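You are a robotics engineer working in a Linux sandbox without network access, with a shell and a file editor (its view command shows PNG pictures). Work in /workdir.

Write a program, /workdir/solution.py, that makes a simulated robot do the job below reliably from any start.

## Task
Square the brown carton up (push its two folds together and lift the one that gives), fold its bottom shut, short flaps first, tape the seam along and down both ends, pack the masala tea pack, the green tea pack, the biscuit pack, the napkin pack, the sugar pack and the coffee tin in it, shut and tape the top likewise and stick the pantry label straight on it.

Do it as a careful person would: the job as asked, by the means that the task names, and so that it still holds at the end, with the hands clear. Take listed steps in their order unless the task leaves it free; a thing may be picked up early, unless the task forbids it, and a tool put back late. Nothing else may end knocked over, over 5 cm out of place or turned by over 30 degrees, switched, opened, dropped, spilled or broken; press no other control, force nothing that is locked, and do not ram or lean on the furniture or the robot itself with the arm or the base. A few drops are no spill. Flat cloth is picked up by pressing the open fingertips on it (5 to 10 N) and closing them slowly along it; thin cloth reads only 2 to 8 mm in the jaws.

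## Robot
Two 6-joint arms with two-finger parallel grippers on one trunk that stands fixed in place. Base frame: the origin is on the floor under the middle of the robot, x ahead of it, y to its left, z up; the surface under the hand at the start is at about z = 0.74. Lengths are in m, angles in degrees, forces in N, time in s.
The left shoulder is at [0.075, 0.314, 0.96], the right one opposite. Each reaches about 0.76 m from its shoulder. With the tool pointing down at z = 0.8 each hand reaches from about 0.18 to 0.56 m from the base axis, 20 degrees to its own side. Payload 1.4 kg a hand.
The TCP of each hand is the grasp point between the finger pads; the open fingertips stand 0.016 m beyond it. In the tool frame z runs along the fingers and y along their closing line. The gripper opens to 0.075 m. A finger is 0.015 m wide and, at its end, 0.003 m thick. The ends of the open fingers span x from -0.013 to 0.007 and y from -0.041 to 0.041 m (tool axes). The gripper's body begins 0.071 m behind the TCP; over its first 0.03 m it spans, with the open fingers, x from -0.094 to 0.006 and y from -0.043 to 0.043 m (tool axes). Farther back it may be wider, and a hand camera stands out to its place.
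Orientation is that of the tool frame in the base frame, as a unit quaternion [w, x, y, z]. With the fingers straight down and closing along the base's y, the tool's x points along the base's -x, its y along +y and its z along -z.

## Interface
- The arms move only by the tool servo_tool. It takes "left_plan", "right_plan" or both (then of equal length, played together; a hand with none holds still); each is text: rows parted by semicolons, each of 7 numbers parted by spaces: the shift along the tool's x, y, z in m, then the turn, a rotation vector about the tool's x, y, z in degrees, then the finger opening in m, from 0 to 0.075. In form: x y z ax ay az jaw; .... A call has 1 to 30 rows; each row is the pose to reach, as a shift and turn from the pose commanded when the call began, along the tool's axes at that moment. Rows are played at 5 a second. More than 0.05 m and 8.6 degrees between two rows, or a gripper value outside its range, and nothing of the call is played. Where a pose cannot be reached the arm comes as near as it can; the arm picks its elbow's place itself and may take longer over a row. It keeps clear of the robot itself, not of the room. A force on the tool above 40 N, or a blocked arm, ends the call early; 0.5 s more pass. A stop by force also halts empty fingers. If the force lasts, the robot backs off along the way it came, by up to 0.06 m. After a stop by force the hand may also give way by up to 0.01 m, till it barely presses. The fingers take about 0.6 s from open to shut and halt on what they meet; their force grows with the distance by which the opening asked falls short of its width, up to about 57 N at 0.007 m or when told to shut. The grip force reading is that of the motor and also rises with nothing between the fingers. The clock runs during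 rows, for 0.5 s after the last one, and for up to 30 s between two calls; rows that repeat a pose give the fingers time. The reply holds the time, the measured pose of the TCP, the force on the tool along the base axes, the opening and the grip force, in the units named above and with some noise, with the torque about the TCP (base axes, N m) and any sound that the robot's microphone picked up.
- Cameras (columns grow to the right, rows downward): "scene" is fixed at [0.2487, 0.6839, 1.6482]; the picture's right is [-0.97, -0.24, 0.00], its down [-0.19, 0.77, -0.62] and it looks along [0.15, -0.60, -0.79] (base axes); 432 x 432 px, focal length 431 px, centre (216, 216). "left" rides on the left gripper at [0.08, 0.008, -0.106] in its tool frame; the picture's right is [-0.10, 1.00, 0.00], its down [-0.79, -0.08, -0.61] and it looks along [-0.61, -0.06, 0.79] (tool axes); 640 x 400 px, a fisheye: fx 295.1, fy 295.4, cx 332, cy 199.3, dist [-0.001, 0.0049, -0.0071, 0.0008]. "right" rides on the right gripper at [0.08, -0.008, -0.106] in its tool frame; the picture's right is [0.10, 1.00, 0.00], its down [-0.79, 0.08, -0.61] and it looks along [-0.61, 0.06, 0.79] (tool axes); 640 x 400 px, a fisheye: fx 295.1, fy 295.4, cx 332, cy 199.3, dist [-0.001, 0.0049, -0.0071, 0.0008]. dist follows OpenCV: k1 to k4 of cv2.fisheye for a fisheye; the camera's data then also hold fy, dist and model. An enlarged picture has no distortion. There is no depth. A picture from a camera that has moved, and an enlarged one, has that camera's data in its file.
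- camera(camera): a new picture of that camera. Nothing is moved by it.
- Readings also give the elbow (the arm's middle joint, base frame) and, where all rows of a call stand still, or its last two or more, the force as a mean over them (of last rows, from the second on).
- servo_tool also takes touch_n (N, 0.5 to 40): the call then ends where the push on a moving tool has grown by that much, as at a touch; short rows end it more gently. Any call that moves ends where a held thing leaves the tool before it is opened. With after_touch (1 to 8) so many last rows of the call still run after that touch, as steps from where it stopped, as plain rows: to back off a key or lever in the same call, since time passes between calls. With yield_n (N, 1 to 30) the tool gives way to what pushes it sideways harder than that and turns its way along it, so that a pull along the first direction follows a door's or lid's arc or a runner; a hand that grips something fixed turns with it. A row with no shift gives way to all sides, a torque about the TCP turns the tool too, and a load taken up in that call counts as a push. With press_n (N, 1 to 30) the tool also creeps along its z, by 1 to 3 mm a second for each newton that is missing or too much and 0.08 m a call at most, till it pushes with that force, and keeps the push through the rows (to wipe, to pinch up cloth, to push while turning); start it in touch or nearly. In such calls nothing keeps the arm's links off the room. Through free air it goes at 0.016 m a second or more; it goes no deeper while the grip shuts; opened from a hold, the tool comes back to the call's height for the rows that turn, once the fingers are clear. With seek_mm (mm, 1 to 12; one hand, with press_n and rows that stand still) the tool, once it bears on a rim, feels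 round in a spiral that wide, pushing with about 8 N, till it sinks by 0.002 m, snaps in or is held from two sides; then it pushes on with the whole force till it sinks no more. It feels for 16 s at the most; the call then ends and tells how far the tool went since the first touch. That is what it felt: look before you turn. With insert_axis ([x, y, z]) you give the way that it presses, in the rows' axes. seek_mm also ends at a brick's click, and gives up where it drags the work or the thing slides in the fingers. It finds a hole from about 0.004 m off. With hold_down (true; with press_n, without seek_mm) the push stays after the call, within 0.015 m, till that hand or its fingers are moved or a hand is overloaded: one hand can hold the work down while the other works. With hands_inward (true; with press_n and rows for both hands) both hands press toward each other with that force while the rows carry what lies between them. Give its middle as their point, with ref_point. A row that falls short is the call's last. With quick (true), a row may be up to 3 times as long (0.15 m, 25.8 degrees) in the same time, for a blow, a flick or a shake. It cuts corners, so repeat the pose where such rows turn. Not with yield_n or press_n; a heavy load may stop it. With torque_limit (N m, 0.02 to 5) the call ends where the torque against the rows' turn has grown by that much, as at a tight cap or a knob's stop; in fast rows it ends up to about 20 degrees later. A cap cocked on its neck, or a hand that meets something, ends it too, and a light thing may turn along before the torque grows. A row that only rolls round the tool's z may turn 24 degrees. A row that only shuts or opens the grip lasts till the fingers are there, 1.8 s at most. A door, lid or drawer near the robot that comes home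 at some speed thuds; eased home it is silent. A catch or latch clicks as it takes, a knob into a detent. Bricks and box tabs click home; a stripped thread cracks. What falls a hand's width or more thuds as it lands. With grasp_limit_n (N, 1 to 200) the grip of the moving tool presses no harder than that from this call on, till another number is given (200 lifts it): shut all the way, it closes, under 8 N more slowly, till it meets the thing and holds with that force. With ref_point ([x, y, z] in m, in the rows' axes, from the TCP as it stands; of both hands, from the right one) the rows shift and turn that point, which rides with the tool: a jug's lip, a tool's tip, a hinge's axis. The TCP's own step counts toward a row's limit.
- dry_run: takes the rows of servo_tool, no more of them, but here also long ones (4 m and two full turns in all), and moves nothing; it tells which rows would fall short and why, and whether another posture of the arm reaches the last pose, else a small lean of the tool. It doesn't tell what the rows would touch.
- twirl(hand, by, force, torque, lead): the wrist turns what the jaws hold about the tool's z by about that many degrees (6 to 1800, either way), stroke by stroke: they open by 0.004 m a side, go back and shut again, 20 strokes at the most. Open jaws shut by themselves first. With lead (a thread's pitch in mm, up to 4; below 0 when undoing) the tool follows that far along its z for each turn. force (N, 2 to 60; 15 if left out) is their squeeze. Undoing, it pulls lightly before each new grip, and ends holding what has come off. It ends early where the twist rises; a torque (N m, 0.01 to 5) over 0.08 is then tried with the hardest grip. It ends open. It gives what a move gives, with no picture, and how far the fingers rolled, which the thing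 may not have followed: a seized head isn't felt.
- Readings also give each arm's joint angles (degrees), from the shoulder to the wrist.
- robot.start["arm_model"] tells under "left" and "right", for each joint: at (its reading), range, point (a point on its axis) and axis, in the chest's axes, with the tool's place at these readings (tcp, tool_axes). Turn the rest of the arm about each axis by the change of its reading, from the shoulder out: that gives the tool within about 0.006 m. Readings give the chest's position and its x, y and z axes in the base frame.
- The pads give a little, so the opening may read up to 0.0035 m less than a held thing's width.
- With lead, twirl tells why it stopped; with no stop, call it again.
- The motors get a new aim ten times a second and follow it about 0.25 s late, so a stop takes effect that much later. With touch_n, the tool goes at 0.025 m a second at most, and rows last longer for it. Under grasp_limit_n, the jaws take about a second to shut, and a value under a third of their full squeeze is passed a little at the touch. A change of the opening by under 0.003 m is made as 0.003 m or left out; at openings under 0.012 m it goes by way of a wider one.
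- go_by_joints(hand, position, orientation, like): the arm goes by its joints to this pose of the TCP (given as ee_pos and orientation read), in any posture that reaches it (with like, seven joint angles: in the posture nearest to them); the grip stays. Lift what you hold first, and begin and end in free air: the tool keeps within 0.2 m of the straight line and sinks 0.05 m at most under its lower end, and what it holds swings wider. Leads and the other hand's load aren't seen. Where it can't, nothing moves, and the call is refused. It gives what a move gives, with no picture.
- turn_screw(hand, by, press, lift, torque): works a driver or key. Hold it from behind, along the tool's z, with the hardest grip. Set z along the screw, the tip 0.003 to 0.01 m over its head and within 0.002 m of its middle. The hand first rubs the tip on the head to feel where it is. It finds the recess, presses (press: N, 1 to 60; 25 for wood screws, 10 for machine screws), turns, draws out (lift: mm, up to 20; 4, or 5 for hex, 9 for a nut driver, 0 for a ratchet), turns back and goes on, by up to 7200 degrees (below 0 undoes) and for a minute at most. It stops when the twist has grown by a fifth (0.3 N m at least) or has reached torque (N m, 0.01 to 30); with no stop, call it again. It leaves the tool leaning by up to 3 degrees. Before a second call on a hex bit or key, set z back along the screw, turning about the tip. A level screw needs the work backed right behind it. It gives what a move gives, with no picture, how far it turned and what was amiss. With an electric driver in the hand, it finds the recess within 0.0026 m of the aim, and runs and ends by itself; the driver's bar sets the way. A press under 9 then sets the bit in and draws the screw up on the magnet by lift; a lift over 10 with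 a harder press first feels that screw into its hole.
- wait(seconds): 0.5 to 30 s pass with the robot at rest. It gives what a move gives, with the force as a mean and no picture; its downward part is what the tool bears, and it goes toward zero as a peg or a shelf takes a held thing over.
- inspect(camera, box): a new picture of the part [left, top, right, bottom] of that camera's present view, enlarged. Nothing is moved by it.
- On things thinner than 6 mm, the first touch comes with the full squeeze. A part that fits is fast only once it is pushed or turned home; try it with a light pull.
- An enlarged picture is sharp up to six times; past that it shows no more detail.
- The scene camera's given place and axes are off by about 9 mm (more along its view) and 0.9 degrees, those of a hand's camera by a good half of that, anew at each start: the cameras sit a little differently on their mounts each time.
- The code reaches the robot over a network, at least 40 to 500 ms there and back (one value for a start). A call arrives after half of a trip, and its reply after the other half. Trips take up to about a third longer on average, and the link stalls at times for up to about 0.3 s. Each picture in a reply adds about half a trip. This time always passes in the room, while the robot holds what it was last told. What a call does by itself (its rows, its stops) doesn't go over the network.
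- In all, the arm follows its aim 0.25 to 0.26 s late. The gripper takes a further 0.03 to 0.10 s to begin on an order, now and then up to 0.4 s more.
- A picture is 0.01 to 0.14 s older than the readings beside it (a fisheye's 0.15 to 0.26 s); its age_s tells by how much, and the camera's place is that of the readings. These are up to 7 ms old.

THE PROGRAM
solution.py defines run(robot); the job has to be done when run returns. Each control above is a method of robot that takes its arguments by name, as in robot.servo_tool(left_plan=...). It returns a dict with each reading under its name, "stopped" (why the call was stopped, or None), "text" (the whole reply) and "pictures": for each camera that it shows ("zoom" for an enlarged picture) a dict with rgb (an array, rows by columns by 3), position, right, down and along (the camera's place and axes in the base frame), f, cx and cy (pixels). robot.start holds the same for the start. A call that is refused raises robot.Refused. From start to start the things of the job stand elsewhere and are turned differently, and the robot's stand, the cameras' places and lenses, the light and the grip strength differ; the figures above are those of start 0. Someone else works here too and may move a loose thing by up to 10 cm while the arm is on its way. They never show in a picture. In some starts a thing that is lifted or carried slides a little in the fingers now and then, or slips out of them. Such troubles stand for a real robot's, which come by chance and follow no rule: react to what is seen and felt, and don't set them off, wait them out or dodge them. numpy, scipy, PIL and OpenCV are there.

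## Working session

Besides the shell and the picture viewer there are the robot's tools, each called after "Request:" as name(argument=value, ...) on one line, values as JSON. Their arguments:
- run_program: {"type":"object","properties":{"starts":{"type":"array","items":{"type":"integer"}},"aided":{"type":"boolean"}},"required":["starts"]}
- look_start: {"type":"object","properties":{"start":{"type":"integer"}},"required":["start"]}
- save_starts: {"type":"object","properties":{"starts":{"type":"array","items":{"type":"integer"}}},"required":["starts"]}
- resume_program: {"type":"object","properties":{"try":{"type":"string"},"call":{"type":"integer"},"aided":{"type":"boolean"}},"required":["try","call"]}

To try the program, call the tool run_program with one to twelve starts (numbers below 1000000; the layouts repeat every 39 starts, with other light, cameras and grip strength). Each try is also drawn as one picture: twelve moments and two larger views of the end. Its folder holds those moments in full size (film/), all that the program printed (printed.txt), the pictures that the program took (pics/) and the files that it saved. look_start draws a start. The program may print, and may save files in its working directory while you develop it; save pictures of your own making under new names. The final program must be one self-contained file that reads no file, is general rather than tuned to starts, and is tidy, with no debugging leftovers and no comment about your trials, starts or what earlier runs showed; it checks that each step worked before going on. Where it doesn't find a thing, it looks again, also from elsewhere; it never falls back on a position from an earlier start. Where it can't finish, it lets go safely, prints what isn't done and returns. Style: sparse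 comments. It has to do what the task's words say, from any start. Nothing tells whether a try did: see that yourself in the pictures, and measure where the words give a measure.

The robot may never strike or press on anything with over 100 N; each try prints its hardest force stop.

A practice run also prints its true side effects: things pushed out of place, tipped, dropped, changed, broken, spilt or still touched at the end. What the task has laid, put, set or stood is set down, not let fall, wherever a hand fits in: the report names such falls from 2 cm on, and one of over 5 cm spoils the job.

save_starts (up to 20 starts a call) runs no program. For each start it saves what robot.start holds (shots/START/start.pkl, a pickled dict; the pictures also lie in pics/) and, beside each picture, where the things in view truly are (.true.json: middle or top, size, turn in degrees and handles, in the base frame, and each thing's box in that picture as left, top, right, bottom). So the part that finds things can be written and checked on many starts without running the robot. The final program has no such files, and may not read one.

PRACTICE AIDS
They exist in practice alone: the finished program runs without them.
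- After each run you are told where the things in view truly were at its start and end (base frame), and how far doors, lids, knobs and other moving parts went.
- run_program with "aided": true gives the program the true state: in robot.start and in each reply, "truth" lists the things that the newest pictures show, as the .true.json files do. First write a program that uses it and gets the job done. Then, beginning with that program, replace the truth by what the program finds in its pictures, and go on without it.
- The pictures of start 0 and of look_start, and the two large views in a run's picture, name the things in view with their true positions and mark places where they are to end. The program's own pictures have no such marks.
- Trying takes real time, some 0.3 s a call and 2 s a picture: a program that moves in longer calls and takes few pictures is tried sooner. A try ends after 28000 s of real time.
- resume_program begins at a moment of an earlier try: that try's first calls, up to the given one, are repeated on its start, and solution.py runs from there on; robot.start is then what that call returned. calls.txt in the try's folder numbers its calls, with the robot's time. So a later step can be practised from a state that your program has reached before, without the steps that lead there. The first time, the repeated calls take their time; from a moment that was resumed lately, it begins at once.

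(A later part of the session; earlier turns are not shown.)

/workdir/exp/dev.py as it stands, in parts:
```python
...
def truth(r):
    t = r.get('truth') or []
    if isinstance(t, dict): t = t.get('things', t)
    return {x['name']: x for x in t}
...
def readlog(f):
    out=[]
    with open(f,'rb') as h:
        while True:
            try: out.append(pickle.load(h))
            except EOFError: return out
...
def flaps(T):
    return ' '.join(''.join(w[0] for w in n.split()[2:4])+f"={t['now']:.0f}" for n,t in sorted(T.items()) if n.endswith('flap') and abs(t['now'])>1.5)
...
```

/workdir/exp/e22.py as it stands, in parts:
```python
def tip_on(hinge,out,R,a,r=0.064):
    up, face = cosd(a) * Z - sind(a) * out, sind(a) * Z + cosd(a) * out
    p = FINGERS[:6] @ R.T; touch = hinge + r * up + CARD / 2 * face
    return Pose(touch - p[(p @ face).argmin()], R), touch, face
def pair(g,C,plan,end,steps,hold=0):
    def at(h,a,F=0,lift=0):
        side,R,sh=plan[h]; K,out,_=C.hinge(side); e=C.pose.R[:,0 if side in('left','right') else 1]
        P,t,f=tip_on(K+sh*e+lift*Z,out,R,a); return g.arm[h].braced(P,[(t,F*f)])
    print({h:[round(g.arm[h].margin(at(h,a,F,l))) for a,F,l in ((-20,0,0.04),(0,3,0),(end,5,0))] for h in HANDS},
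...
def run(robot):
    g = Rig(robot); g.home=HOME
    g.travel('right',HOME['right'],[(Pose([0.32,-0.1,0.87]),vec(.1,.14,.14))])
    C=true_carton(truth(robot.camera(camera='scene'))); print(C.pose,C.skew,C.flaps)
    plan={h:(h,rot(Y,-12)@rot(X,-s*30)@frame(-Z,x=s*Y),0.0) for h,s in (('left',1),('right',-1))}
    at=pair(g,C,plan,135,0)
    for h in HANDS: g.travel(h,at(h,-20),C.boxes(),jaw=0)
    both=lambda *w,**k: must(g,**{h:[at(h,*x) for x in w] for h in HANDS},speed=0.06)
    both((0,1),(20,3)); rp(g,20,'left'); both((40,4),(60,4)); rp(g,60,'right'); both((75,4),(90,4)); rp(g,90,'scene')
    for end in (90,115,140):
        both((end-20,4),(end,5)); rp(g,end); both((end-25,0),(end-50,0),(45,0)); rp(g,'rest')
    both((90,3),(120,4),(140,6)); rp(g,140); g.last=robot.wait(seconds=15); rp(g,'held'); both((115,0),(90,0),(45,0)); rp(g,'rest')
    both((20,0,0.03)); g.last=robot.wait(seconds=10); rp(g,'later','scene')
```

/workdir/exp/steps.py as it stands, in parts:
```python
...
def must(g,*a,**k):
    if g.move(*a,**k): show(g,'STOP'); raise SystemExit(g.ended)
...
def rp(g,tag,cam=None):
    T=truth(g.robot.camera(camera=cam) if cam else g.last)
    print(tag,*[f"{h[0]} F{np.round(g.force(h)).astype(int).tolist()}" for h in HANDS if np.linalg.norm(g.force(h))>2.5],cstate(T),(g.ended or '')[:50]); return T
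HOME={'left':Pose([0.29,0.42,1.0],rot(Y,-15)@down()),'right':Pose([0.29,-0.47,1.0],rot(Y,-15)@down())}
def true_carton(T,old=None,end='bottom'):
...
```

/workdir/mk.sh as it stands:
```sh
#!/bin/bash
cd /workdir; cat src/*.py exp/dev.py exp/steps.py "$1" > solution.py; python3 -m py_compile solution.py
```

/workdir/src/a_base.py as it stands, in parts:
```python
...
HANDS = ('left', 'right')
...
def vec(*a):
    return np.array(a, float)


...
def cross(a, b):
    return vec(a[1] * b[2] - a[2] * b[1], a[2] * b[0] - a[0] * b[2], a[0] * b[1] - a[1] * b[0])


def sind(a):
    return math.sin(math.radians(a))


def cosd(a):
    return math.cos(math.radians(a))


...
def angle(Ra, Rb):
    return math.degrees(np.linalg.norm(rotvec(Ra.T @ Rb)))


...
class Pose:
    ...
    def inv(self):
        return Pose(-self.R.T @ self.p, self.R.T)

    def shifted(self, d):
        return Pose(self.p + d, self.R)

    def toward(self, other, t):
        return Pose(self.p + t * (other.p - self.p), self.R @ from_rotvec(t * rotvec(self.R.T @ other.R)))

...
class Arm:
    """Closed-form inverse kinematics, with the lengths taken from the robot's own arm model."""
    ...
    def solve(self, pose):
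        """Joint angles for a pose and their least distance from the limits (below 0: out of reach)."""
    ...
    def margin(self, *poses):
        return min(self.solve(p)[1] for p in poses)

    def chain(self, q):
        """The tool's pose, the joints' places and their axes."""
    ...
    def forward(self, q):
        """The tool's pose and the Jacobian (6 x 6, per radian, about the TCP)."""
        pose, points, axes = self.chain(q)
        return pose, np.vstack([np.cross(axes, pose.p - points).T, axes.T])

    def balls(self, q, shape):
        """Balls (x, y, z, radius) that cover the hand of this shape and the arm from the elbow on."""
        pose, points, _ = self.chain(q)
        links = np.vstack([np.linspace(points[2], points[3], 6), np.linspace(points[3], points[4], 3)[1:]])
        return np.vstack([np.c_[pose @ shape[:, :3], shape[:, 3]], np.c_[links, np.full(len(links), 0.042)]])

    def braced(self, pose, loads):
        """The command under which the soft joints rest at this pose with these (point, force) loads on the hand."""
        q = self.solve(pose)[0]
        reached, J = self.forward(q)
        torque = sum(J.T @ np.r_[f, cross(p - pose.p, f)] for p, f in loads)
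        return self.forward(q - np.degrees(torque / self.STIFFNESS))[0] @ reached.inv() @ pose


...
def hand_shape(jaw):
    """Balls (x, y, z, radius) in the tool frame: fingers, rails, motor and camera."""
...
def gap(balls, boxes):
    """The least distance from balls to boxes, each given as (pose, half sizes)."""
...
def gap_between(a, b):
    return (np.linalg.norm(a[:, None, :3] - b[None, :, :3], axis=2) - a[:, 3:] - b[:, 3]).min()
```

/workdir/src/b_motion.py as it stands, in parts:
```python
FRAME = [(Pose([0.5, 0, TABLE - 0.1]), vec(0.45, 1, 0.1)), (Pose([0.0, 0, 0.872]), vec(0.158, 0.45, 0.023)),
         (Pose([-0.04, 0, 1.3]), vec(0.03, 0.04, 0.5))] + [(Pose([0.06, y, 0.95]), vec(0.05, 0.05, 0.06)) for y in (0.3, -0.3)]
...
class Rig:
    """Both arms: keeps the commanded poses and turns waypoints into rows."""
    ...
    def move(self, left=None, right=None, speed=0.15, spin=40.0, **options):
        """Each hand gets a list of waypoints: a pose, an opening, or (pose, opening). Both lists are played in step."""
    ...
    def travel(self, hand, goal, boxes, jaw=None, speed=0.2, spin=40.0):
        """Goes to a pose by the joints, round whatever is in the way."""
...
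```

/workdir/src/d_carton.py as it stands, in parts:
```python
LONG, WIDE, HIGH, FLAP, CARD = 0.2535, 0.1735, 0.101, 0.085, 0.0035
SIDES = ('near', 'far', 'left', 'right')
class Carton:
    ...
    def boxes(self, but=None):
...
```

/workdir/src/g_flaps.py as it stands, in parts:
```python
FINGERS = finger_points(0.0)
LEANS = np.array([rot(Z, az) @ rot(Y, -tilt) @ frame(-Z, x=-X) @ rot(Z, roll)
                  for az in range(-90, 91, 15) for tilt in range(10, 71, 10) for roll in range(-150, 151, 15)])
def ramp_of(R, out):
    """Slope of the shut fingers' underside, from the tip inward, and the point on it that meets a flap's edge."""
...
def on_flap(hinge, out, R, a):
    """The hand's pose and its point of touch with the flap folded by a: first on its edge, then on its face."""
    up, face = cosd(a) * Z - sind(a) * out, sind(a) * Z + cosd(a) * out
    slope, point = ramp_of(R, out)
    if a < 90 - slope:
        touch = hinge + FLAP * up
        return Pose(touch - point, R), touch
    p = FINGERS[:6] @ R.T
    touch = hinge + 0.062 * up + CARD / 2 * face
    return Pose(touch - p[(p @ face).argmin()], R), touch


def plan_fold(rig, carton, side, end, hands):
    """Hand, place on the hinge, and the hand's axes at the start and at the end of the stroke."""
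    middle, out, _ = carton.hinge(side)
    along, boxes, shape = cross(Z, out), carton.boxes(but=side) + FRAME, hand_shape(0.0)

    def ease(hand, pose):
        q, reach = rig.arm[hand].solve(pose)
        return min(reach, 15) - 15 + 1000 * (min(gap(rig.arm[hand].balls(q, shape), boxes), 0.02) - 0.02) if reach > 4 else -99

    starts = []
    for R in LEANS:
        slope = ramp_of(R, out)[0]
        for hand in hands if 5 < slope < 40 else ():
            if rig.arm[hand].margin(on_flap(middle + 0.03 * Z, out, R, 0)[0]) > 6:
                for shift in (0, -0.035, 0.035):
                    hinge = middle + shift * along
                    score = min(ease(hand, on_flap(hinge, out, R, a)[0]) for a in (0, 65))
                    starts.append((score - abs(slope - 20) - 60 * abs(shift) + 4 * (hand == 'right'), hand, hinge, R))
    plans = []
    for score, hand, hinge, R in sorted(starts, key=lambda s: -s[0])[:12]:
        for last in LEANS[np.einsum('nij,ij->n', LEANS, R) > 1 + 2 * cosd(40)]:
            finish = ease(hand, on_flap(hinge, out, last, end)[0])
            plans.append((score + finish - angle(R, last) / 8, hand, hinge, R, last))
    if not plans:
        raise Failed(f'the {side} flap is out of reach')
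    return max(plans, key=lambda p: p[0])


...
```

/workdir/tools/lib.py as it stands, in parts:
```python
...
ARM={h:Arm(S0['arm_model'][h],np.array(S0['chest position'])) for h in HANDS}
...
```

Request:
resume_program(try="045_start26", call=59, aided=true)

```text
start 26: the program ran to its end; ended at 173 s after 22 calls; force stops 0; side effects: none; picture: runs/050_start26/film.png
truly, at the start (base frame, m): brown carton middle [0.424, -0.087, 0.742], turned -91.0 degrees; masala tea pack middle [0.293, 0.08, 0.76], turned 8.0 degrees; brown carton inside top [0.38, -0.086, 0.828], turned -91.0 degrees; green tea pack middle [0.352, 0.306, 0.76], turned 34.0 degrees; biscuit pack middle [0.395, 0.134, 0.755], turned -73.0 degrees; napkin pack middle [0.507, 0.179, 0.753], turned -116.0 degrees; sugar pack middle [0.606, -0.123, 0.757], turned -158.0 degrees; coffee tin middle [0.288, 0.172, 0.76], turned 135.0 degrees; pantry label middle [0.734, -0.294, 0.815], turned -113.0 degrees; brown carton right bottom flap middle [0.33, -0.295, 0.745], turned to -0.0 degrees (shut 90.0, open 0.0); brown carton back bottom flap middle [0.327, -0.255, 0.752], turned to 0.0 degrees (shut 90.0, open 0.0); fuse carrier middle [0.293, 0.7, 0.765], turned 180.0 degrees; parts board middle [0.293, 0.7, 0.757], turned -90.0 degrees; brown carton back wall middle [0.421, -0.257, 0.752], turned to 178.0 degrees (shut 90.0, open 0.0); red tape gun middle [0.51, -0.56, 0.769], turned 0.0 degrees; cover plate middle [0.453, 0.695, 0.753], turned -90.0 degrees
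truly, at the end (base frame, m): brown carton middle [0.237, 0.002, 0.876], turned -90.0 degrees; masala tea pack middle [0.251, 0.151, 0.76], turned -6.0 degrees; brown carton inside top [0.324, 0.001, 0.921], turned -90.0 degrees; green tea pack middle [0.352, 0.306, 0.76], turned 34.0 degrees; biscuit pack middle [0.343, 0.168, 0.755], turned -126.0 degrees; napkin pack middle [0.507, 0.179, 0.753], turned -116.0 degrees; sugar pack middle [0.606, -0.123, 0.757], turned -158.0 degrees; pantry label middle [0.734, -0.294, 0.815], turned -113.0 degrees; brown carton front bottom flap middle [0.236, 0.002, 0.97], turned to -1.5 degrees (shut 90.0, open 0.0); brown carton left bottom flap middle [0.322, 0.093, 0.957], turned to 38.6 degrees (shut 90.0, open 0.0); brown carton right bottom flap middle [0.322, -0.133, 0.966], turned to 1.4 degrees (shut 90.0, open 0.0); brown carton back bottom flap middle [0.411, -0.015, 0.97], turned to -1.3 degrees (shut 90.0, open 0.0); brown carton left wall middle [0.325, 0.12, 0.876], turned to 84.7 degrees (shut 90.0, open 0.0); brown carton right wall middle [0.323, -0.134, 0.876], turned to 84.7 degrees (shut 90.0, open 0.0); brown carton back wall middle [0.41, -0.015, 0.876], turned to 95.3 degrees (shut 90.0, open 0.0); brown carton front top flap middle [0.238, 0.002, 0.783], turned to 0.5 degrees (shut 90.0, open 0.0)
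truly, parts that move: brown carton right bottom flap turns from 90 (shut) to 0 (open) degrees: -0 at the start, -0.8 to 12.2 on the way, 1.4 at the end; brown carton back bottom flap turns from 90 (shut) to 0 (open) degrees: 0 at the start, -1.4 to 0 on the way, -1.3 at the end; brown carton back wall turns from 90 (shut) to 0 (open) degrees: 178 at the start, 93.1 to 178 on the way, 95.3 at the end; brown carton left bottom flap turns from 90 (shut) to 0 (open) degrees: 36.3 at the start, 36.3 to 68.4 on the way, 38.6 at the end; brown carton front bottom flap turns from 90 (shut) to 0 (open) degrees: -1.5 at the start, -2.4 to -1.5 on the way, -1.5 at the end; brown carton left wall turns from 90 (shut) to 0 (open) degrees: 86.3 at the start, 84.3 to 86.9 on the way, 84.7 at the end; brown carton left top flap turns from 90 (shut) to 0 (open) degrees: -0.7 at the start, -0.7 to 1.2 on the way, 1.2 at the end; brown carton right wall turns from 90 (shut) to 0 (open) degrees: 86.3 at the start, 84.3 to 86.9 on the way, 84.7 at the end
[0.3155, -0.1021, 0.9263] x[1.0, -0.03, 0.0] z[0.0, 0.0, 1.0] -3.6991631217887235 {'near': -1.5, 'far': -1.4, 'left': 36.3, 'right': -0.8}
{'left': [32, 43, 58], 'right': [9, 21, 39]} [np.float64(0.175), np.float64(0.063), np.float64(0.044)]
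20 M [0.318, -0.082, 0.875] rv [1, 90, -1] th 84 lb=37 rb=2 
60 l F[0, 3, 6] r F[0, -4, 1] M [0.321, -0.068, 0.875] rv [-1, 90, 1] th 87 fb=-2 lb=68 rb=12 
90 r F[2, -2, 3] M [0.32, -0.024, 0.876] rv [0, 90, 0] th 85 lb=40 rb=8 
90 r F[1, 0, 3] M [0.319, -0.02, 0.876] rv [0, 90, -1] th 85 lb=40 rb=5 
rest r F[2, 1, 3] M [0.319, -0.02, 0.876] rv [0, 90, -1] th 85 lb=40 
115 r F[-1, 1, 7] M [0.32, -0.02, 0.876] rv [0, 90, -1] th 85 lb=40 rb=12 
rest M [0.321, -0.01, 0.876] rv [1, 90, -1] th 85 fb=-2 lb=40 
140 l F[2, -2, 2] M [0.321, -0.01, 0.876] rv [1, 90, -1] th 85 fb=-2 lb=45 
rest M [0.322, -0.009, 0.876] rv [1, 90, -1] th 85 fb=-2 lb=41 
140 l F[2, -3, 2] M [0.322, -0.008, 0.876] rv [1, 90, -1] th 85 fb=-2 lb=45 
held M [0.322, -0.008, 0.876] rv [1, 90, -1] th 85 fb=-2 lb=45 
rest M [0.324, -0.007, 0.876] rv [0, 90, -1] th 85 lb=39 
later M [0.324, -0.007, 0.875] rv [0, 90, 0] th 85 lb=39
```

```bash
cd /workdir; tail -3 runs/049_start26/calls.txt; python3 - <<'E'
s=open('/workdir/exp/e22.py').read()
s=s.replace("    g.travel('right',HOME['right'],[(Pose([0.32,-0.1,0.87]),vec(.1,.14,.14))])\n","")
s=s.replace("g.travel(h,at(h,-20),C.boxes(),jaw=0)","g.travel(h,at(h,30),C.boxes(),jaw=0)").replace("both((0,1),(20,3)); rp(g,20,'left'); both((40,4),(60,4)); rp(g,60,'right'); both((75,4),(90,4)); rp(g,90,'scene')","both((55,0)); rp(g,55,'left')")
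s=s.replace("P,t,f=tip_on(K+sh*e+lift*Z,out,R,a); return g.arm[h].braced(P,[(t,F*f)])","P,t,f=tip_on(K+sh*e+lift*Z,out,R,a); return g.arm[h].braced(P,[(t,F*(f if a>90 else Z))])")
open('/workdir/exp/e22.py','w').write(s)
E
./mk.sh exp/e22.py
```

```text
95 167.5 s servo_tool
96 168.4 s servo_tool
97 168.7 s camera
```

Request:
resume_program(try="049_start26", call=96, aided=true)

```text
start 26: the program ran to its end; ended at 231 s after 17 calls; force stops 1, the hardest at 40 N; side effects: none; picture: runs/051_start26/film.png
truly, at the start (base frame, m): brown carton middle [0.424, -0.087, 0.742], turned -91.0 degrees; masala tea pack middle [0.293, 0.08, 0.76], turned 8.0 degrees; brown carton inside top [0.38, -0.086, 0.828], turned -91.0 degrees; green tea pack middle [0.352, 0.306, 0.76], turned 34.0 degrees; biscuit pack middle [0.395, 0.134, 0.755], turned -73.0 degrees; napkin pack middle [0.507, 0.179, 0.753], turned -116.0 degrees; sugar pack middle [0.606, -0.123, 0.757], turned -158.0 degrees; coffee tin middle [0.288, 0.172, 0.76], turned 135.0 degrees; pantry label middle [0.734, -0.294, 0.815], turned -113.0 degrees; brown carton right bottom flap middle [0.33, -0.295, 0.745], turned to -0.0 degrees (shut 90.0, open 0.0); brown carton back bottom flap middle [0.327, -0.255, 0.752], turned to 0.0 degrees (shut 90.0, open 0.0); fuse carrier middle [0.293, 0.7, 0.765], turned 180.0 degrees; parts board middle [0.293, 0.7, 0.757], turned -90.0 degrees; brown carton back wall middle [0.421, -0.257, 0.752], turned to 178.0 degrees (shut 90.0, open 0.0); red tape gun middle [0.51, -0.56, 0.769], turned 0.0 degrees; cover plate middle [0.453, 0.695, 0.753], turned -90.0 degrees
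truly, at the end (base frame, m): brown carton middle [0.288, -0.055, 0.876], turned -91.0 degrees; masala tea pack middle [0.256, 0.11, 0.76], turned 14.0 degrees; brown carton inside top [0.375, -0.058, 0.921], turned -91.0 degrees; green tea pack middle [0.352, 0.306, 0.76], turned 34.0 degrees; biscuit pack middle [0.339, 0.148, 0.755], turned -127.0 degrees; napkin pack middle [0.507, 0.179, 0.753], turned -116.0 degrees; sugar pack middle [0.606, -0.123, 0.757], turned -158.0 degrees; coffee tin middle [0.288, 0.172, 0.76], turned 135.0 degrees; pantry label middle [0.734, -0.294, 0.815], turned -113.0 degrees; brown carton left bottom flap middle [0.375, 0.023, 0.918], turned to 97.5 degrees (shut 90.0, open 0.0); brown carton right bottom flap middle [0.374, -0.145, 0.918], turned to 97.4 degrees (shut 90.0, open 0.0); brown carton left wall middle [0.378, 0.066, 0.876], turned to 87.7 degrees (shut 90.0, open 0.0); brown carton front bottom flap middle [0.288, -0.055, 0.97], turned to -0.5 degrees (shut 90.0, open 0.0); brown carton right wall middle [0.372, -0.188, 0.876], turned to 87.7 degrees (shut 90.0, open 0.0); brown carton back bottom flap middle [0.462, -0.066, 0.97], turned to -0.5 degrees (shut 90.0, open 0.0); brown carton back wall middle [0.462, -0.066, 0.876], turned to 92.3 degrees (shut 90.0, open 0.0)
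truly, parts that move: brown carton right bottom flap turns from 90 (shut) to 0 (open) degrees: -0 at the start, -0.8 to 148.1 on the way, 97.4 at the end; brown carton back bottom flap turns from 90 (shut) to 0 (open) degrees: 0 at the start, -2.6 to 3.3 on the way, -0.5 at the end; brown carton back wall turns from 90 (shut) to 0 (open) degrees: 178 at the start, 90.4 to 178 on the way, 92.3 at the end; brown carton left bottom flap turns from 90 (shut) to 0 (open) degrees: 1.2 at the start, 1.1 to 153.9 on the way, 97.5 at the end; brown carton front bottom flap turns from 90 (shut) to 0 (open) degrees: 0.9 at the start, -6.5 to 3.4 on the way, -0.5 at the end; brown carton right wall turns from 90 (shut) to 0 (open) degrees: 76.4 at the start, 76.4 to 90.3 on the way, 87.7 at the end; brown carton left wall turns from 90 (shut) to 0 (open) degrees: 76.4 at the start, 76.1 to 90.3 on the way, 87.7 at the end; brown carton left top flap turns from 90 (shut) to 0 (open) degrees: -0.7 at the start, -0.7 to -0.1 on the way, -0.1 at the end
[0.3731, -0.0615, 0.9266] x[1.0, -0.02, 0.0] z[0.0, 0.0, 1.0] -1.7998216943866368 {'near': 0.0, 'far': 0.0, 'left': 0.0, 'right': 53.3}
{'left': [28, 35, 55], 'right': [17, 26, 52]} [np.float64(0.176), np.float64(0.063), np.float64(0.044)]
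55 M [0.375, -0.066, 0.875] rv [1, 90, -1] th 88 lb=47 rb=53 
90 l F[1, 3, 6] r F[-3, -2, 2] M [0.371, -0.066, 0.875] rv [1, 90, -1] th 88 lb=92 rb=89 
rest M [0.372, -0.067, 0.875] rv [1, 90, -1] th 88 lb=47 rb=60 
115 l F[0, -1, 4] r F[-2, 0, 2] M [0.372, -0.068, 0.875] rv [1, 90, -1] th 88 lb=121 rb=112 
rest M [0.373, -0.067, 0.875] rv [1, 90, -1] th 88 lb=62 rb=59 
140 l F[0, -4, 2] r F[2, 4, 2] M [0.375, -0.063, 0.876] rv [1, 90, -1] th 88 lb=149 rb=138 
rest l F[-3, 1, -3] M [0.375, -0.063, 0.875] rv [1, 90, -1] th 88 lb=89 rb=72 
140 l F[-2, 0, 3] r F[1, 4, 4] M [0.375, -0.061, 0.876] rv [1, 90, -1] th 88 lb=154 rb=148 
held l F[0, -4, 3] r F[2, 3, 4] M [0.375, -0.061, 0.876] rv [1, 90, -1] th 88 lb=154 rb=148 
rest M [0.375, -0.061, 0.875] rv [1, 90, -1] th 88 lb=98 rb=97 
later M [0.375, -0.061, 0.875] rv [1, 90, -1] th 88 lb=98 rb=97
```

```bash
cd /workdir; python3 - <<'E'
s=open('src/g_flaps.py').read()
a=s.index("def plan_fold")
s=s[:a]+'''def against(point, normal, R):
    """The pose in which the shut fingertips touch a face at this point."""
    p = FINGERS[:6] @ R.T
    return Pose(point - p[(p @ normal).argmin()], R)


def ease(rig, hand, pose, boxes, others=(), shape=hand_shape(0.0)):
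    """0 for a pose well within reach and clear of everything, less for a tight one."""
    q, reach = rig.arm[hand].solve(pose)
    if reach < 4:
        return -99
    balls = rig.arm[hand].balls(q, shape)
    room = min([gap(balls[18:], boxes + FRAME)] + [gap_between(balls, b) - 0.01 for b in others])
    return min(reach - 15, 0) + 1000 * min(room - 0.018, 0)


def plan_fold(rig, carton, side, end, hand):
    """The place on the hinge, and the hand's axes at the start and at the end of the stroke."""
    middle, out, _ = carton.hinge(side)
    along, boxes = cross(Z, out), carton.boxes(but=side)
    starts = []
    for R in LEANS:
        slope = ramp_of(R, out)[0]
        if 20 < slope < 56 and rig.arm[hand].margin(on_flap(middle + 0.03 * Z, out, R, 0)[0]) > 6:
            for shift in (0, -0.03, 0.03):
                hinge = middle + shift * along
                score = min(ease(rig, hand, on_flap(hinge, out, R, a)[0], boxes) for a in (0, 65))
                starts.append((score - abs(slope - 35) / 2 - 100 * abs(shift), hinge, R))
    plans = []
    for score, hinge, R in sorted(starts, key=lambda s: -s[0])[:12]:
        for last in LEANS[np.einsum('nij,ij->n', LEANS, R) > 1 + 2 * cosd(35)]:
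            plans.append((score + ease(rig, hand, on_flap(hinge, out, last, end)[0], boxes) - angle(R, last) / 6, hinge, R, last))
    return max(plans, key=lambda p: p[0], default=(-999,))


def plan_stop(rig, hand, carton, side, aim, others):
    """A pose in which the hand backs this wall, as nearly opposite the aim as may be."""
    middle, out, half = carton.hinge(side)
    along, boxes = cross(Z, out), carton.boxes()
    wanted = (aim - middle) @ along
    options = []
    for shift in np.clip(wanted + vec(0, -0.03, 0.03, -0.06, 0.06), 0.025 - half, half - 0.025):
        point = middle + shift * along - 0.022 * Z + CARD / 2 * out
        for R in LEANS[LEANS[:, :, 2] @ out < 0.1][::2]:
            pose = against(point, out, R)
            options.append((ease(rig, hand, pose, boxes, others) - 150 * abs(shift - wanted) - 3 * R[2, 2], pose, point))
    return max(options, key=lambda o: o[0])


def fold_flap(rig, carton, side, end, hand, hold):
    """One hand presses the flap over by its edge while the other backs the opposite wall."""
    other = HANDS[hand == 'left']
    score, hinge, first, last = plan_fold(rig, carton, side, end, hand)
    _, out, half = carton.hinge(side)
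    slope = ramp_of(first, out)[0]

    def at(a, loaded=True, lift=0.0):
        R = Pose(hinge, first).toward(Pose(hinge, last), np.interp(a, (65, end), (0, 1))).R
        pose, touch = on_flap(hinge + lift * Z, out, R, a)
        lean = np.interp(a, (15, 60, 90, 150), (slope - 5, 15, 0, -45))
        moment = loaded * 2 * half * np.interp(a, (0, 12, 30, 60, 90), (1.0, 2.8, 2.8, 2.2, 1.5))
        force = moment / (np.linalg.norm(touch - hinge) * sind(lean + a)) * (cosd(lean) * Z + sind(lean) * out)
        return rig.arm[hand].braced(pose, [(touch, force)]), force @ out

    pusher = [rig.arm[hand].balls(rig.arm[hand].solve(at(a, False)[0])[0], hand_shape(0.0)) for a in (0, 50, end)]
    s2, stop, point = plan_stop(rig, other, carton, SIDES[SIDES.index(side) ^ 1], hinge, pusher)
    print('fold', side, round(score), Pose(hinge, first), round(slope), round(angle(first, last)), 'stop', round(s2), stop)
    rig.travel(hand, rig.home[hand], carton.boxes(), jaw=0.0)
    rig.travel(other, stop.shifted(-0.02 * out), carton.boxes(), jaw=0.0)
    rig.travel(hand, at(0, False, 0.03)[0], carton.boxes())
    rig.move(**{hand: at(0, False)[0], other: stop}, speed=0.06)
    for a in [a for a in (0, 12, 30, 45, 60, 75, 90, 110, 130) if a < end] + [end]:
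        pose, push = at(a)
        rig.move(**{hand: pose, other: rig.arm[other].braced(stop, [(point, -max(push - 1.5, 0) * out)])}, speed=0.06); a in (12,30,60,90,end) and rp(rig,a)
    rig.last = rig.robot.wait(seconds=hold)
    back = [at(a, False)[0] for a in (end - 25, end - 55)] + [at(end - 55, False, 0.04)[0]]
    rig.move(**{hand: back, other: stop.shifted(-0.02 * out)}, speed=0.08)
    carton.flaps[side] = end - 45
'''
s=s.replace('''    p = FINGERS[:6] @ R.T
    touch = hinge + 0.062 * up + CARD / 2 * face
    return Pose(touch - p[(p @ face).argmin()], R), touch''','''    touch = hinge + 0.062 * up + CARD / 2 * face
    return against(touch, face, R), touch''')
open('src/g_flaps.py','w').write(s)
E
cat > exp/e20.py <<'E'
def run(robot):
    g = Rig(robot); g.home=HOME
    c=g.cmd['right']; must(g,right=[c.shifted(-0.05*c.R[:,2])])
    C=None
    for side,end,h,hold in (('left',145,'left',12),('right',145,'right',12),('far',94,'right',5),('near',94,'left',5)):
        C=true_carton(truth(robot.camera(camera='scene')),C); print(C.pose,round(C.skew),C.flaps)
        fold_flap(g,C,side,end,h,hold)
    g.travel('right',HOME['right'],C.boxes()); g.travel('left',HOME['left'],C.boxes())
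    C=true_carton(truth(robot.camera(camera='scene')),C); print(C.pose,round(C.skew),C.flaps)
E
./mk.sh exp/e20.py
```

```text
(no output)
```

Request:
resume_program(try="039_start26", call=38, aided=true)

```text
start 26: the program ran to its end; ended at 265 s after 72 calls; force stops 0; side effects: none; picture: runs/052_start26/film.png
truly, at the start (base frame, m): brown carton middle [0.424, -0.087, 0.742], turned -91.0 degrees; masala tea pack middle [0.293, 0.08, 0.76], turned 8.0 degrees; brown carton inside top [0.38, -0.086, 0.828], turned -91.0 degrees; green tea pack middle [0.352, 0.306, 0.76], turned 34.0 degrees; biscuit pack middle [0.395, 0.134, 0.755], turned -73.0 degrees; napkin pack middle [0.507, 0.179, 0.753], turned -116.0 degrees; sugar pack middle [0.606, -0.123, 0.757], turned -158.0 degrees; coffee tin middle [0.288, 0.172, 0.76], turned 135.0 degrees; pantry label middle [0.734, -0.294, 0.815], turned -113.0 degrees; brown carton right bottom flap middle [0.33, -0.295, 0.745], turned to -0.0 degrees (shut 90.0, open 0.0); brown carton back bottom flap middle [0.327, -0.255, 0.752], turned to 0.0 degrees (shut 90.0, open 0.0); fuse carrier middle [0.293, 0.7, 0.765], turned 180.0 degrees; parts board middle [0.293, 0.7, 0.757], turned -90.0 degrees; brown carton back wall middle [0.421, -0.257, 0.752], turned to 178.0 degrees (shut 90.0, open 0.0); red tape gun middle [0.51, -0.56, 0.769], turned 0.0 degrees; cover plate middle [0.453, 0.695, 0.753], turned -90.0 degrees
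truly, at the end (base frame, m): brown carton middle [0.245, -0.114, 0.876], turned -116.0 degrees; masala tea pack middle [0.256, 0.108, 0.76], turned 16.0 degrees; brown carton inside top [0.323, -0.153, 0.921], turned -116.0 degrees; green tea pack middle [0.352, 0.306, 0.76], turned 34.0 degrees; biscuit pack middle [0.339, 0.148, 0.755], turned -127.0 degrees; napkin pack middle [0.507, 0.179, 0.753], turned -116.0 degrees; sugar pack middle [0.606, -0.123, 0.757], turned -158.0 degrees; coffee tin middle [0.288, 0.172, 0.76], turned 135.0 degrees; pantry label middle [0.734, -0.294, 0.815], turned -113.0 degrees; brown carton right wall middle [0.266, -0.269, 0.876], turned to 87.9 degrees (shut 90.0, open 0.0); brown carton right bottom flap middle [0.286, -0.231, 0.928], turned to 83.3 degrees (shut 90.0, open 0.0); brown carton right top flap middle [0.266, -0.269, 0.786], turned to 0.1 degrees (shut 90.0, open 0.0); brown carton back bottom flap middle [0.399, -0.197, 0.97], turned to -1.1 degrees (shut 90.0, open 0.0); brown carton back wall middle [0.398, -0.196, 0.876], turned to 92.1 degrees (shut 90.0, open 0.0); red tape gun middle [0.51, -0.56, 0.769], turned 0.0 degrees; fuse carrier middle [0.293, 0.7, 0.765], turned 180.0 degrees
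truly, parts that move: brown carton right bottom flap turns from 90 (shut) to 0 (open) degrees: -0 at the start, -0.8 to 139.2 on the way, 83.3 at the end; brown carton back bottom flap turns from 90 (shut) to 0 (open) degrees: 0 at the start, -3 to 3.9 on the way, -1.1 at the end; brown carton back wall turns from 90 (shut) to 0 (open) degrees: 178 at the start, 88.2 to 178 on the way, 92.1 at the end; brown carton left bottom flap turns from 90 (shut) to 0 (open) degrees: 1.2 at the start, 1.2 to 58.6 on the way, 32.9 at the end; brown carton front bottom flap turns from 90 (shut) to 0 (open) degrees: 0.9 at the start, -11.7 to 4 on the way, 1.4 at the end; brown carton right wall turns from 90 (shut) to 0 (open) degrees: 76.4 at the start, 74.1 to 91.8 on the way, 87.9 at the end; brown carton left wall turns from 90 (shut) to 0 (open) degrees: 76.4 at the start, 74.1 to 87.9 on the way, 87.9 at the end; brown carton right top flap turns from 90 (shut) to 0 (open) degrees: 0.1 at the start, 0.1 to 0.1 on the way, 0.1 at the end
 M [0.321, -0.111, 0.876] rv [1, 90, -1] th 76 fb=-11 lb=44 
90 l F[1, 3, 12] M [0.32, -0.115, 0.876] rv [1, 90, -2] th 79 fb=-11 lb=52 
145 l F[1, 0, 19] r F[-1, -4, 0] M [0.311, -0.114, 0.877] rv [6, 90, -6] th 85 lb=59 
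[0.3027, -0.1325, 0.9263] x[0.99, -0.15, 0.0] z[0.0, 0.0, 1.0] -4 {'near': -1.5, 'far': -1.4, 'left': 44.1, 'right': -0.8}
fold right -3 [0.3133, -0.2645, 0.9263] x[-0.03, -0.97, 0.24] z[0.24, -0.24, -0.94] 36 0 stop 3 [0.3709, -0.0018, 0.9144] x[-0.5, -0.75, 0.43] z[0.0, -0.5, -0.87]
12 r F[-3, -5, 4] M [0.303, -0.135, 0.876] rv [7, 90, -7] th 84 lb=33 rb=15 
30 r F[-3, -3, 4] M [0.303, -0.135, 0.876] rv [7, 90, -7] th 84 lb=33 rb=31 
60 r F[0, -3, 4] M [0.305, -0.128, 0.876] rv [7, 90, -6] th 86 bb=-2 lb=33 rb=51 
90 r F[-1, -4, 8] M [0.305, -0.128, 0.876] rv [7, 90, -6] th 86 bb=-3 lb=33 rb=60 
145 r F[1, 3, 2] M [0.306, -0.136, 0.876] rv [8, 90, -9] th 87 lb=33 rb=139 
[0.3055, -0.1383, 0.9263] x[0.98, -0.2, 0.0] z[0.0, 0.0, 1.0] -2 {'near': -1.3, 'far': -1.4, 'left': 32.8, 'right': 92.3}
fold far -3 [0.3897, -0.159, 0.9263] x[0.05, -0.66, -0.75] z[0.61, 0.61, -0.5] 35 10 stop 2 [0.2036, -0.1203, 0.9137] x[0.57, 0.8, -0.2] z[0.54, -0.54, -0.64]
12 M [0.3, -0.138, 0.875] rv [9, 90, -9] th 88 lb=33 rb=92 stopped in row 6 (right hand): the arm was blocked
30 M [0.306, -0.139, 0.875] rv [9, 90, -9] th 88 lb=33 rb=92 
60 M [0.302, -0.146, 0.88] rv [11, 86, -12] th 88 fb=-2 lb=33 rb=92 
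90 r F[-1, -3, -3] M [0.3, -0.15, 0.877] rv [14, 88, -14] th 88 fb=-2 lb=33 rb=92 
94 M [0.3, -0.15, 0.875] rv [15, 89, -15] th 88 fb=-2 lb=33 rb=92 
[0.2993, -0.15, 0.9259] x[0.94, -0.33, 0.0] z[0.0, 0.0, 1.0] -2 {'near': -1.5, 'far': 0.9, 'left': 32.8, 'right': 92.3}
fold near -13 [0.2187, -0.1179, 0.9259] x[-0.97, 0.24, -0.09] z[0.0, -0.34, -0.94] 54 20 stop -11 [0.3915, -0.187, 0.9156] x[-0.87, 0.38, 0.32] z[0.0, 0.64, -0.77]
12 l F[-8, 2, 7] r F[10, -6, 4] M [0.294, -0.149, 0.875] rv [18, 89, -18] th 91 bb=2 bt=-3 fb=4 lb=33 rb=84 
30 l F[-10, 7, 11] r F[7, -4, 4] M [0.298, -0.15, 0.875] rv [18, 89, -18] th 92 fb=4 lb=33 rb=84 
60 l F[-8, 2, 21] r F[5, -3, 5] M [0.305, -0.153, 0.875] rv [18, 89, -18] th 92 bt=4 fb=4 lb=33 rb=84 
90 l F[-10, 9, 22] r F[7, -3, 6] M [0.314, -0.157, 0.874] rv [18, 89, -18] th 92 bt=11 fb=4 lb=33 rb=84 
94 l F[-9, 6, 24] r F[8, -4, 6] M [0.316, -0.158, 0.873] rv [18, 89, -18] th 92 bt=13 fb=4 lb=33 rb=84 
[0.3218, -0.1552, 0.9265] x[0.9, -0.44, 0.0] z[0.0, 0.0, 1.0] -2 {'near': 49, 'far': -1.1, 'left': 32.8, 'right': 83.3}
```

```bash
cd /workdir; ls runs/052_start26/film; grep -n . runs/052_start26/calls.txt | sed -n '72,90p' | tr '\n' ' '; python3 - <<'E'
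import sys; sys.path.insert(0,'tools')
from lib import *
for e in readlog('runs/052_start26/log.pkl'):
    r=e[1]
    if 185<r['clock']<215: print(r['clock'],np.round(e[0]['right'][0],3),r['right_ee_pos'],r['right_joint angles'],r['right_wrist_force'],r['stopped'])
E
```

```text
00_73s.png
01_84s.png
02_99s.png
03_119s.png
04_128s.png
05_145s.png
06_170s.png
07_192s.png
08_214s.png
09_230s.png
10_256s.png
11_265s.png
72:72 153.1 s servo_tool 73:73 154.3 s servo_tool 74:74 167.0 s wait 75:75 169.6 s servo_tool 76:76 169.8 s camera 77:77 175.9 s servo_tool 78:78 181.7 s servo_tool 79:79 187.1 s servo_tool 80:80 192.0 s servo_tool 81:81 193.3 s servo_tool 82:82 195.1 s servo_tool 83:83 197.6 s servo_tool 84:84 200.4 s servo_tool 85:85 201.3 s servo_tool 86:86 202.8 s servo_tool 87:87 203.8 s servo_tool 88:88 204.8 s servo_tool 89:89 205.7 s servo_tool 90:90 211.4 s wait 187.1 [ 0.29 -0.47  1.  ] [0.2886, -0.4692, 0.9994] [-36.4, -0.4, 0.0, 99.6, 68.9, 81.5, -35.5] [-1.1, 1.1, -0.9] None
192.0 [ 0.402 -0.151  1.044] [0.4004, -0.1525, 1.0471] [17.4, -19.2, 0.0, 124.6, 17.3, 66.2, -44.4] [1.4, 0.0, 1.7] None
193.3 [ 0.402 -0.151  1.014] [0.4008, -0.1516, 1.0165] [17.6, -18.4, 0.0, 131.0, 10.1, 66.5, -44.4] [0.3, -0.1, 1.5] None
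195.1 [ 0.37  -0.154  0.972] [0.3949, -0.152, 1.0071] [17.8, -18.0, 0.0, 131.1, 12.1, 66.4, -44.1] [1.2, -1.0, 7.9] None
197.6 [ 0.391 -0.151  1.013] [0.3906, -0.1508, 1.0131] [19.5, -21.2, 0.0, 134.1, 8.7, 69.3, -43.7] [-0.6, -0.8, -0.6] stopped in row 6 (right hand): the arm was blocked (hand on something outside); the commanded pose is now the measured one
200.4 [ 0.306 -0.155  0.935] [0.2976, -0.1581, 0.9335] [23.6, -25.1, 0.0, 141.9, 25.0, 68.6, -39.3] [1.4, 0.1, -0.2] None
201.3 [ 0.302 -0.151  0.934] [0.2907, -0.154, 0.9309] [26.4, -28.9, 0.0, 145.9, 21.4, 71.1, -38.0] [2.6, 0.8, 2.7] None
202.8 [ 0.279 -0.171  0.908] [0.2727, -0.1711, 0.911] [24.2, -33.5, 0.0, 151.9, 21.4, 70.2, -38.8] [1.8, 1.2, 0.7] None
203.8 [ 0.286 -0.169  0.909] [0.2752, -0.1699, 0.9091] [26.1, -32.4, 0.0, 151.6, 20.8, 72.9, -38.9] [-0.2, -2.8, -0.6] None
204.8 [ 0.296 -0.166  0.91 ] [0.283, -0.1691, 0.9051] [27.3, -28.4, 0.0, 149.7, 20.5, 75.7, -39.9] [-0.6, -3.2, -2.8] None
205.7 [ 0.299 -0.166  0.908] [0.2853, -0.1684, 0.9039] [27.4, -26.9, 0.0, 148.8, 20.7, 75.9, -40.1] [0.1, -1.7, -0.2] None
214.3 [ 0.349 -0.14   1.035] [0.3422, -0.1411, 1.0255] [25.1, -29.2, 0.0, 133.0, 20.7, 72.2, -39.9] [-1.9, -0.3, -2.4] None
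```

```bash
cd /workdir; python3 - <<'E'
import sys; sys.path.insert(0,'tools')
from lib import *
rows=[]
for f in sorted(glob.glob('runs/*/log.pkl')):
    for e in readlog(f):
        r=e[1]
        if r['stopped'] and 'blocked' in r['stopped']: print(f[5:8],r['clock'],r['stopped'][:70])
        if r['stopped']: continue
        for h in HANDS:
            c=Pose(*e[0][h]); d=np.linalg.norm(c.p-r[h+'_ee_pos'])
            if d>0.05:
                dq=ARM[h].solve(c)[0]-np.array(r[h+'_joint angles'])[Arm.USED]
                rows.append((round(d,3),f[5:8],r['clock'],h,np.round(dq).astype(int).tolist(),r[h+'_wrist_force']))
for r in sorted(rows)[-8:]: print(r)
E
```

```text
049 133.1 stopped in row 1 (right hand): the arm was blocked (hand on something 
052 197.6 stopped in row 6 (right hand): the arm was blocked (hand on something 
(np.float64(0.089), '015', 32.1, 'right', [5, 1, 1, 4, -20, 5], [5.3, -24.1, 4.3])
(np.float64(0.093), '052', 243.9, 'left', [-2, 7, 3, -6, 11, -1], [-7.6, 2.5, 21.2])
(np.float64(0.094), '052', 245.0, 'left', [-1, 8, 3, -6, 11, -1], [-8.9, 7.6, 22.1])
(np.float64(0.095), '049', 131.6, 'right', [1, 2, 4, 14, -4, 3], [7.0, 5.3, 8.9])
(np.float64(0.096), '052', 247.1, 'left', [-2, 8, 5, -8, 8, -1], [-9.3, 6.5, 24.4])
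(np.float64(0.097), '052', 246.2, 'left', [-2, 9, 3, -8, 10, -1], [-10.0, 8.6, 21.7])
(np.float64(0.098), '049', 135.6, 'right', [1, 5, 4, 11, -5, 3], [0.9, -3.4, 16.1])
(np.float64(0.1), '049', 136.6, 'right', [1, 5, 4, 11, -6, 3], [-1.7, -5.1, 15.1])
```

```bash
cd /workdir; tail -3 runs/051_start26/calls.txt; python3 - <<'E'
s=open('src/a_base.py').read()
s=s.replace('''        return self.forward(q - np.degrees(torque / self.STIFFNESS))[0] @ reached.inv() @ pose''','''        bend = torque / self.STIFFNESS
        bend *= min(1.0, 0.08 / (np.linalg.norm(J[:3] @ bend) + 1e-9))
        return self.chain(q - np.degrees(bend))[0] @ reached.inv() @ pose''')
s=s.replace('''    def balls(self, q, shape):''','''    def give(self, pose, direction):
        """How far the TCP yields for each newton in this direction."""
        J = self.forward(self.solve(pose)[0])[1][:3]
        return np.linalg.norm(J @ (direction @ J / self.STIFFNESS))

    def balls(self, q, shape):''')
open('src/a_base.py','w').write(s)
s=open('src/g_flaps.py').read()
s=s.replace("starts.append((score - abs(slope - 35) / 2 - 100 * abs(shift), hinge, R))","starts.append((score - abs(slope - 42) / 2 - 100 * abs(shift) - 15000 * half * give, hinge, R))")
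s=s.replace("            for shift in (0, -0.03, 0.03):\n                hinge","            give = rig.arm[hand].give(on_flap(middle, out, R, 0)[0], cosd(slope) * Z + sind(slope) * out)\n            for shift in (0, -0.03, 0.03):\n                hinge")
s=s.replace("    middle, out, _ = carton.hinge(side)\n    along, boxes = cross(Z, out), carton.boxes(but=side)","    middle, out, half = carton.hinge(side)\n    along, boxes = cross(Z, out), carton.boxes(but=side)")
s=s.replace("if 20 < slope < 56","if 25 < slope < 58").replace("(slope - 5, 15, 0, -45)","(slope - 3, 15, 0, -45)")
open('src/g_flaps.py','w').write(s)
E
cat > exp/e23.py <<'E'
def run(robot):
    g = Rig(robot); g.home=HOME
    C=None
    for side,end,h,hold in (('far',94,'right',8),('near',94,'left',8)):
        C=true_carton(truth(robot.camera(camera='scene')),C); print(C.pose,round(C.skew),C.flaps)
        fold_flap(g,C,side,end,h,hold)
    g.travel('right',HOME['right'],C.boxes()); g.travel('left',HOME['left'],C.boxes())
    C=true_carton(truth(robot.camera(camera='scene')),C); print(C.pose,round(C.skew),C.flaps)
E
./mk.sh exp/e23.py
```

```text
111 219.6 s servo_tool
112 230.3 s wait
113 230.5 s camera
```

Request:
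resume_program(try="051_start26", call=111, aided=true)

```text
start 26: the program ran to its end; ended at 309 s after 34 calls; force stops 0; side effects: none; picture: runs/053_start26/film.png
truly, at the start (base frame, m): brown carton middle [0.424, -0.087, 0.742], turned -91.0 degrees; masala tea pack middle [0.293, 0.08, 0.76], turned 8.0 degrees; brown carton inside top [0.38, -0.086, 0.828], turned -91.0 degrees; green tea pack middle [0.352, 0.306, 0.76], turned 34.0 degrees; biscuit pack middle [0.395, 0.134, 0.755], turned -73.0 degrees; napkin pack middle [0.507, 0.179, 0.753], turned -116.0 degrees; sugar pack middle [0.606, -0.123, 0.757], turned -158.0 degrees; coffee tin middle [0.288, 0.172, 0.76], turned 135.0 degrees; pantry label middle [0.734, -0.294, 0.815], turned -113.0 degrees; brown carton right bottom flap middle [0.33, -0.295, 0.745], turned to -0.0 degrees (shut 90.0, open 0.0); brown carton back bottom flap middle [0.327, -0.255, 0.752], turned to 0.0 degrees (shut 90.0, open 0.0); fuse carrier middle [0.293, 0.7, 0.765], turned 180.0 degrees; parts board middle [0.293, 0.7, 0.757], turned -90.0 degrees; brown carton back wall middle [0.421, -0.257, 0.752], turned to 178.0 degrees (shut 90.0, open 0.0); red tape gun middle [0.51, -0.56, 0.769], turned 0.0 degrees; cover plate middle [0.453, 0.695, 0.753], turned -90.0 degrees
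truly, at the end (base frame, m): brown carton middle [0.303, -0.059, 0.876], turned -93.0 degrees; masala tea pack middle [0.256, 0.11, 0.76], turned 14.0 degrees; brown carton inside top [0.389, -0.064, 0.921], turned -93.0 degrees; green tea pack middle [0.352, 0.306, 0.76], turned 34.0 degrees; biscuit pack middle [0.339, 0.148, 0.755], turned -127.0 degrees; napkin pack middle [0.507, 0.179, 0.753], turned -116.0 degrees; sugar pack middle [0.606, -0.123, 0.757], turned -158.0 degrees; coffee tin middle [0.288, 0.172, 0.76], turned 135.0 degrees; pantry label middle [0.734, -0.294, 0.815], turned -113.0 degrees; brown carton right wall middle [0.382, -0.192, 0.876], turned to 88.6 degrees (shut 90.0, open 0.0); red tape gun middle [0.51, -0.56, 0.769], turned 0.0 degrees; fuse carrier middle [0.293, 0.7, 0.765], turned 180.0 degrees; brown carton right bottom flap middle [0.385, -0.149, 0.923], turned to 90.1 degrees (shut 90.0, open 0.0); parts board middle [0.293, 0.7, 0.757], turned -90.0 degrees; brown carton right top flap middle [0.382, -0.192, 0.787], turned to 0.3 degrees (shut 90.0, open 0.0); brown carton left wall middle [0.396, 0.061, 0.876], turned to 88.6 degrees (shut 90.0, open 0.0)
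truly, parts that move: brown carton right bottom flap turns from 90 (shut) to 0 (open) degrees: -0 at the start, -0 to 148.1 on the way, 90.1 at the end; brown carton back bottom flap turns from 90 (shut) to 0 (open) degrees: 0 at the start, -0.6 to 90.3 on the way, 53 at the end; brown carton back wall turns from 90 (shut) to 0 (open) degrees: 178 at the start, 87.9 to 178 on the way, 91.4 at the end; brown carton right wall turns from 90 (shut) to 0 (open) degrees: 88.2 at the start, 87.5 to 92.1 on the way, 88.6 at the end; brown carton right top flap turns from 90 (shut) to 0 (open) degrees: 0.3 at the start, 0.3 to 0.3 on the way, 0.3 at the end; brown carton left wall turns from 90 (shut) to 0 (open) degrees: 88.2 at the start, 87.5 to 92.1 on the way, 88.6 at the end; brown carton left bottom flap turns from 90 (shut) to 0 (open) degrees: 41.7 at the start, 41.7 to 153.9 on the way, 93.7 at the end; brown carton front bottom flap turns from 90 (shut) to 0 (open) degrees: 1.4 at the start, -0.5 to 52.1 on the way, 25.9 at the end
[0.3749, -0.0606, 0.9264] x[1.0, -0.02, 0.0] z[0.0, 0.0, 1.0] -2 {'near': -0.5, 'far': -0.5, 'left': 97.5, 'right': 97.4}
fold far -13 [0.4614, -0.0662, 0.9264] x[-0.26, -0.97, -0.0] z[0.62, -0.17, -0.77] 42 13 stop 2 [0.2725, -0.0626, 0.9153] x[0.15, 0.91, -0.38] z[0.66, -0.38, -0.64]
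12 l F[-3, 4, 0] r F[5, 3, 12] M [0.374, -0.061, 0.875] rv [1, 90, -1] th 88 bb=15 lb=97 rb=97 
30 r F[1, 1, 9] M [0.375, -0.061, 0.875] rv [1, 90, -1] th 88 bb=40 lb=97 rb=97 
60 r F[4, 1, 5] M [0.373, -0.061, 0.875] rv [1, 90, -1] th 88 bb=81 lb=97 rb=96 
90 r F[-2, -1, 4] M [0.372, -0.061, 0.875] rv [1, 90, -1] th 88 bb=90 ft=2 lb=94 rb=90 
94 r F[-2, 0, 7] M [0.373, -0.061, 0.875] rv [1, 90, -1] th 88 bb=90 lb=94 rb=90 
[0.3735, -0.0611, 0.9257] x[1.0, -0.02, 0.0] z[0.0, 0.0, 1.0] -2 {'near': -0.5, 'far': 53.2, 'left': 93.9, 'right': 90.2}
fold near -17 [0.2869, -0.0557, 0.9257] x[-1.0, -0.0, -0.0] z[0.0, -0.5, -0.87] 45 35 stop -9 [0.4681, -0.066, 0.919] x[-0.96, -0.23, -0.17] z[0.09, 0.33, -0.94]
12 l F[-5, 0, 4] r F[12, 3, 1] M [0.364, -0.061, 0.875] rv [1, 90, -1] th 88 bb=53 fb=24 lb=94 rb=90 
30 l F[-5, 0, 2] M [0.364, -0.061, 0.875] rv [1, 90, -1] th 88 bb=53 fb=42 lb=94 rb=90 
60 l F[-4, 0, 7] r F[-2, -2, -2] M [0.372, -0.061, 0.875] rv [1, 90, -1] th 88 bb=53 fb=52 lb=94 rb=90 
90 l F[-5, 0, 12] r F[9, 2, 0] M [0.392, -0.069, 0.875] rv [2, 90, -2] th 92 bb=53 fb=48 lb=94 rb=90 
94 l F[-7, 3, 13] r F[4, 0, -1] M [0.393, -0.069, 0.875] rv [1, 90, -2] th 92 bb=53 fb=49 lb=94 rb=90 
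[0.389, -0.0655, 0.9265] x[1.0, -0.06, 0.0] z[0.0, 0.0, 1.0] -1 {'near': 49, 'far': 53.2, 'left': 93.9, 'right': 90.1}
```

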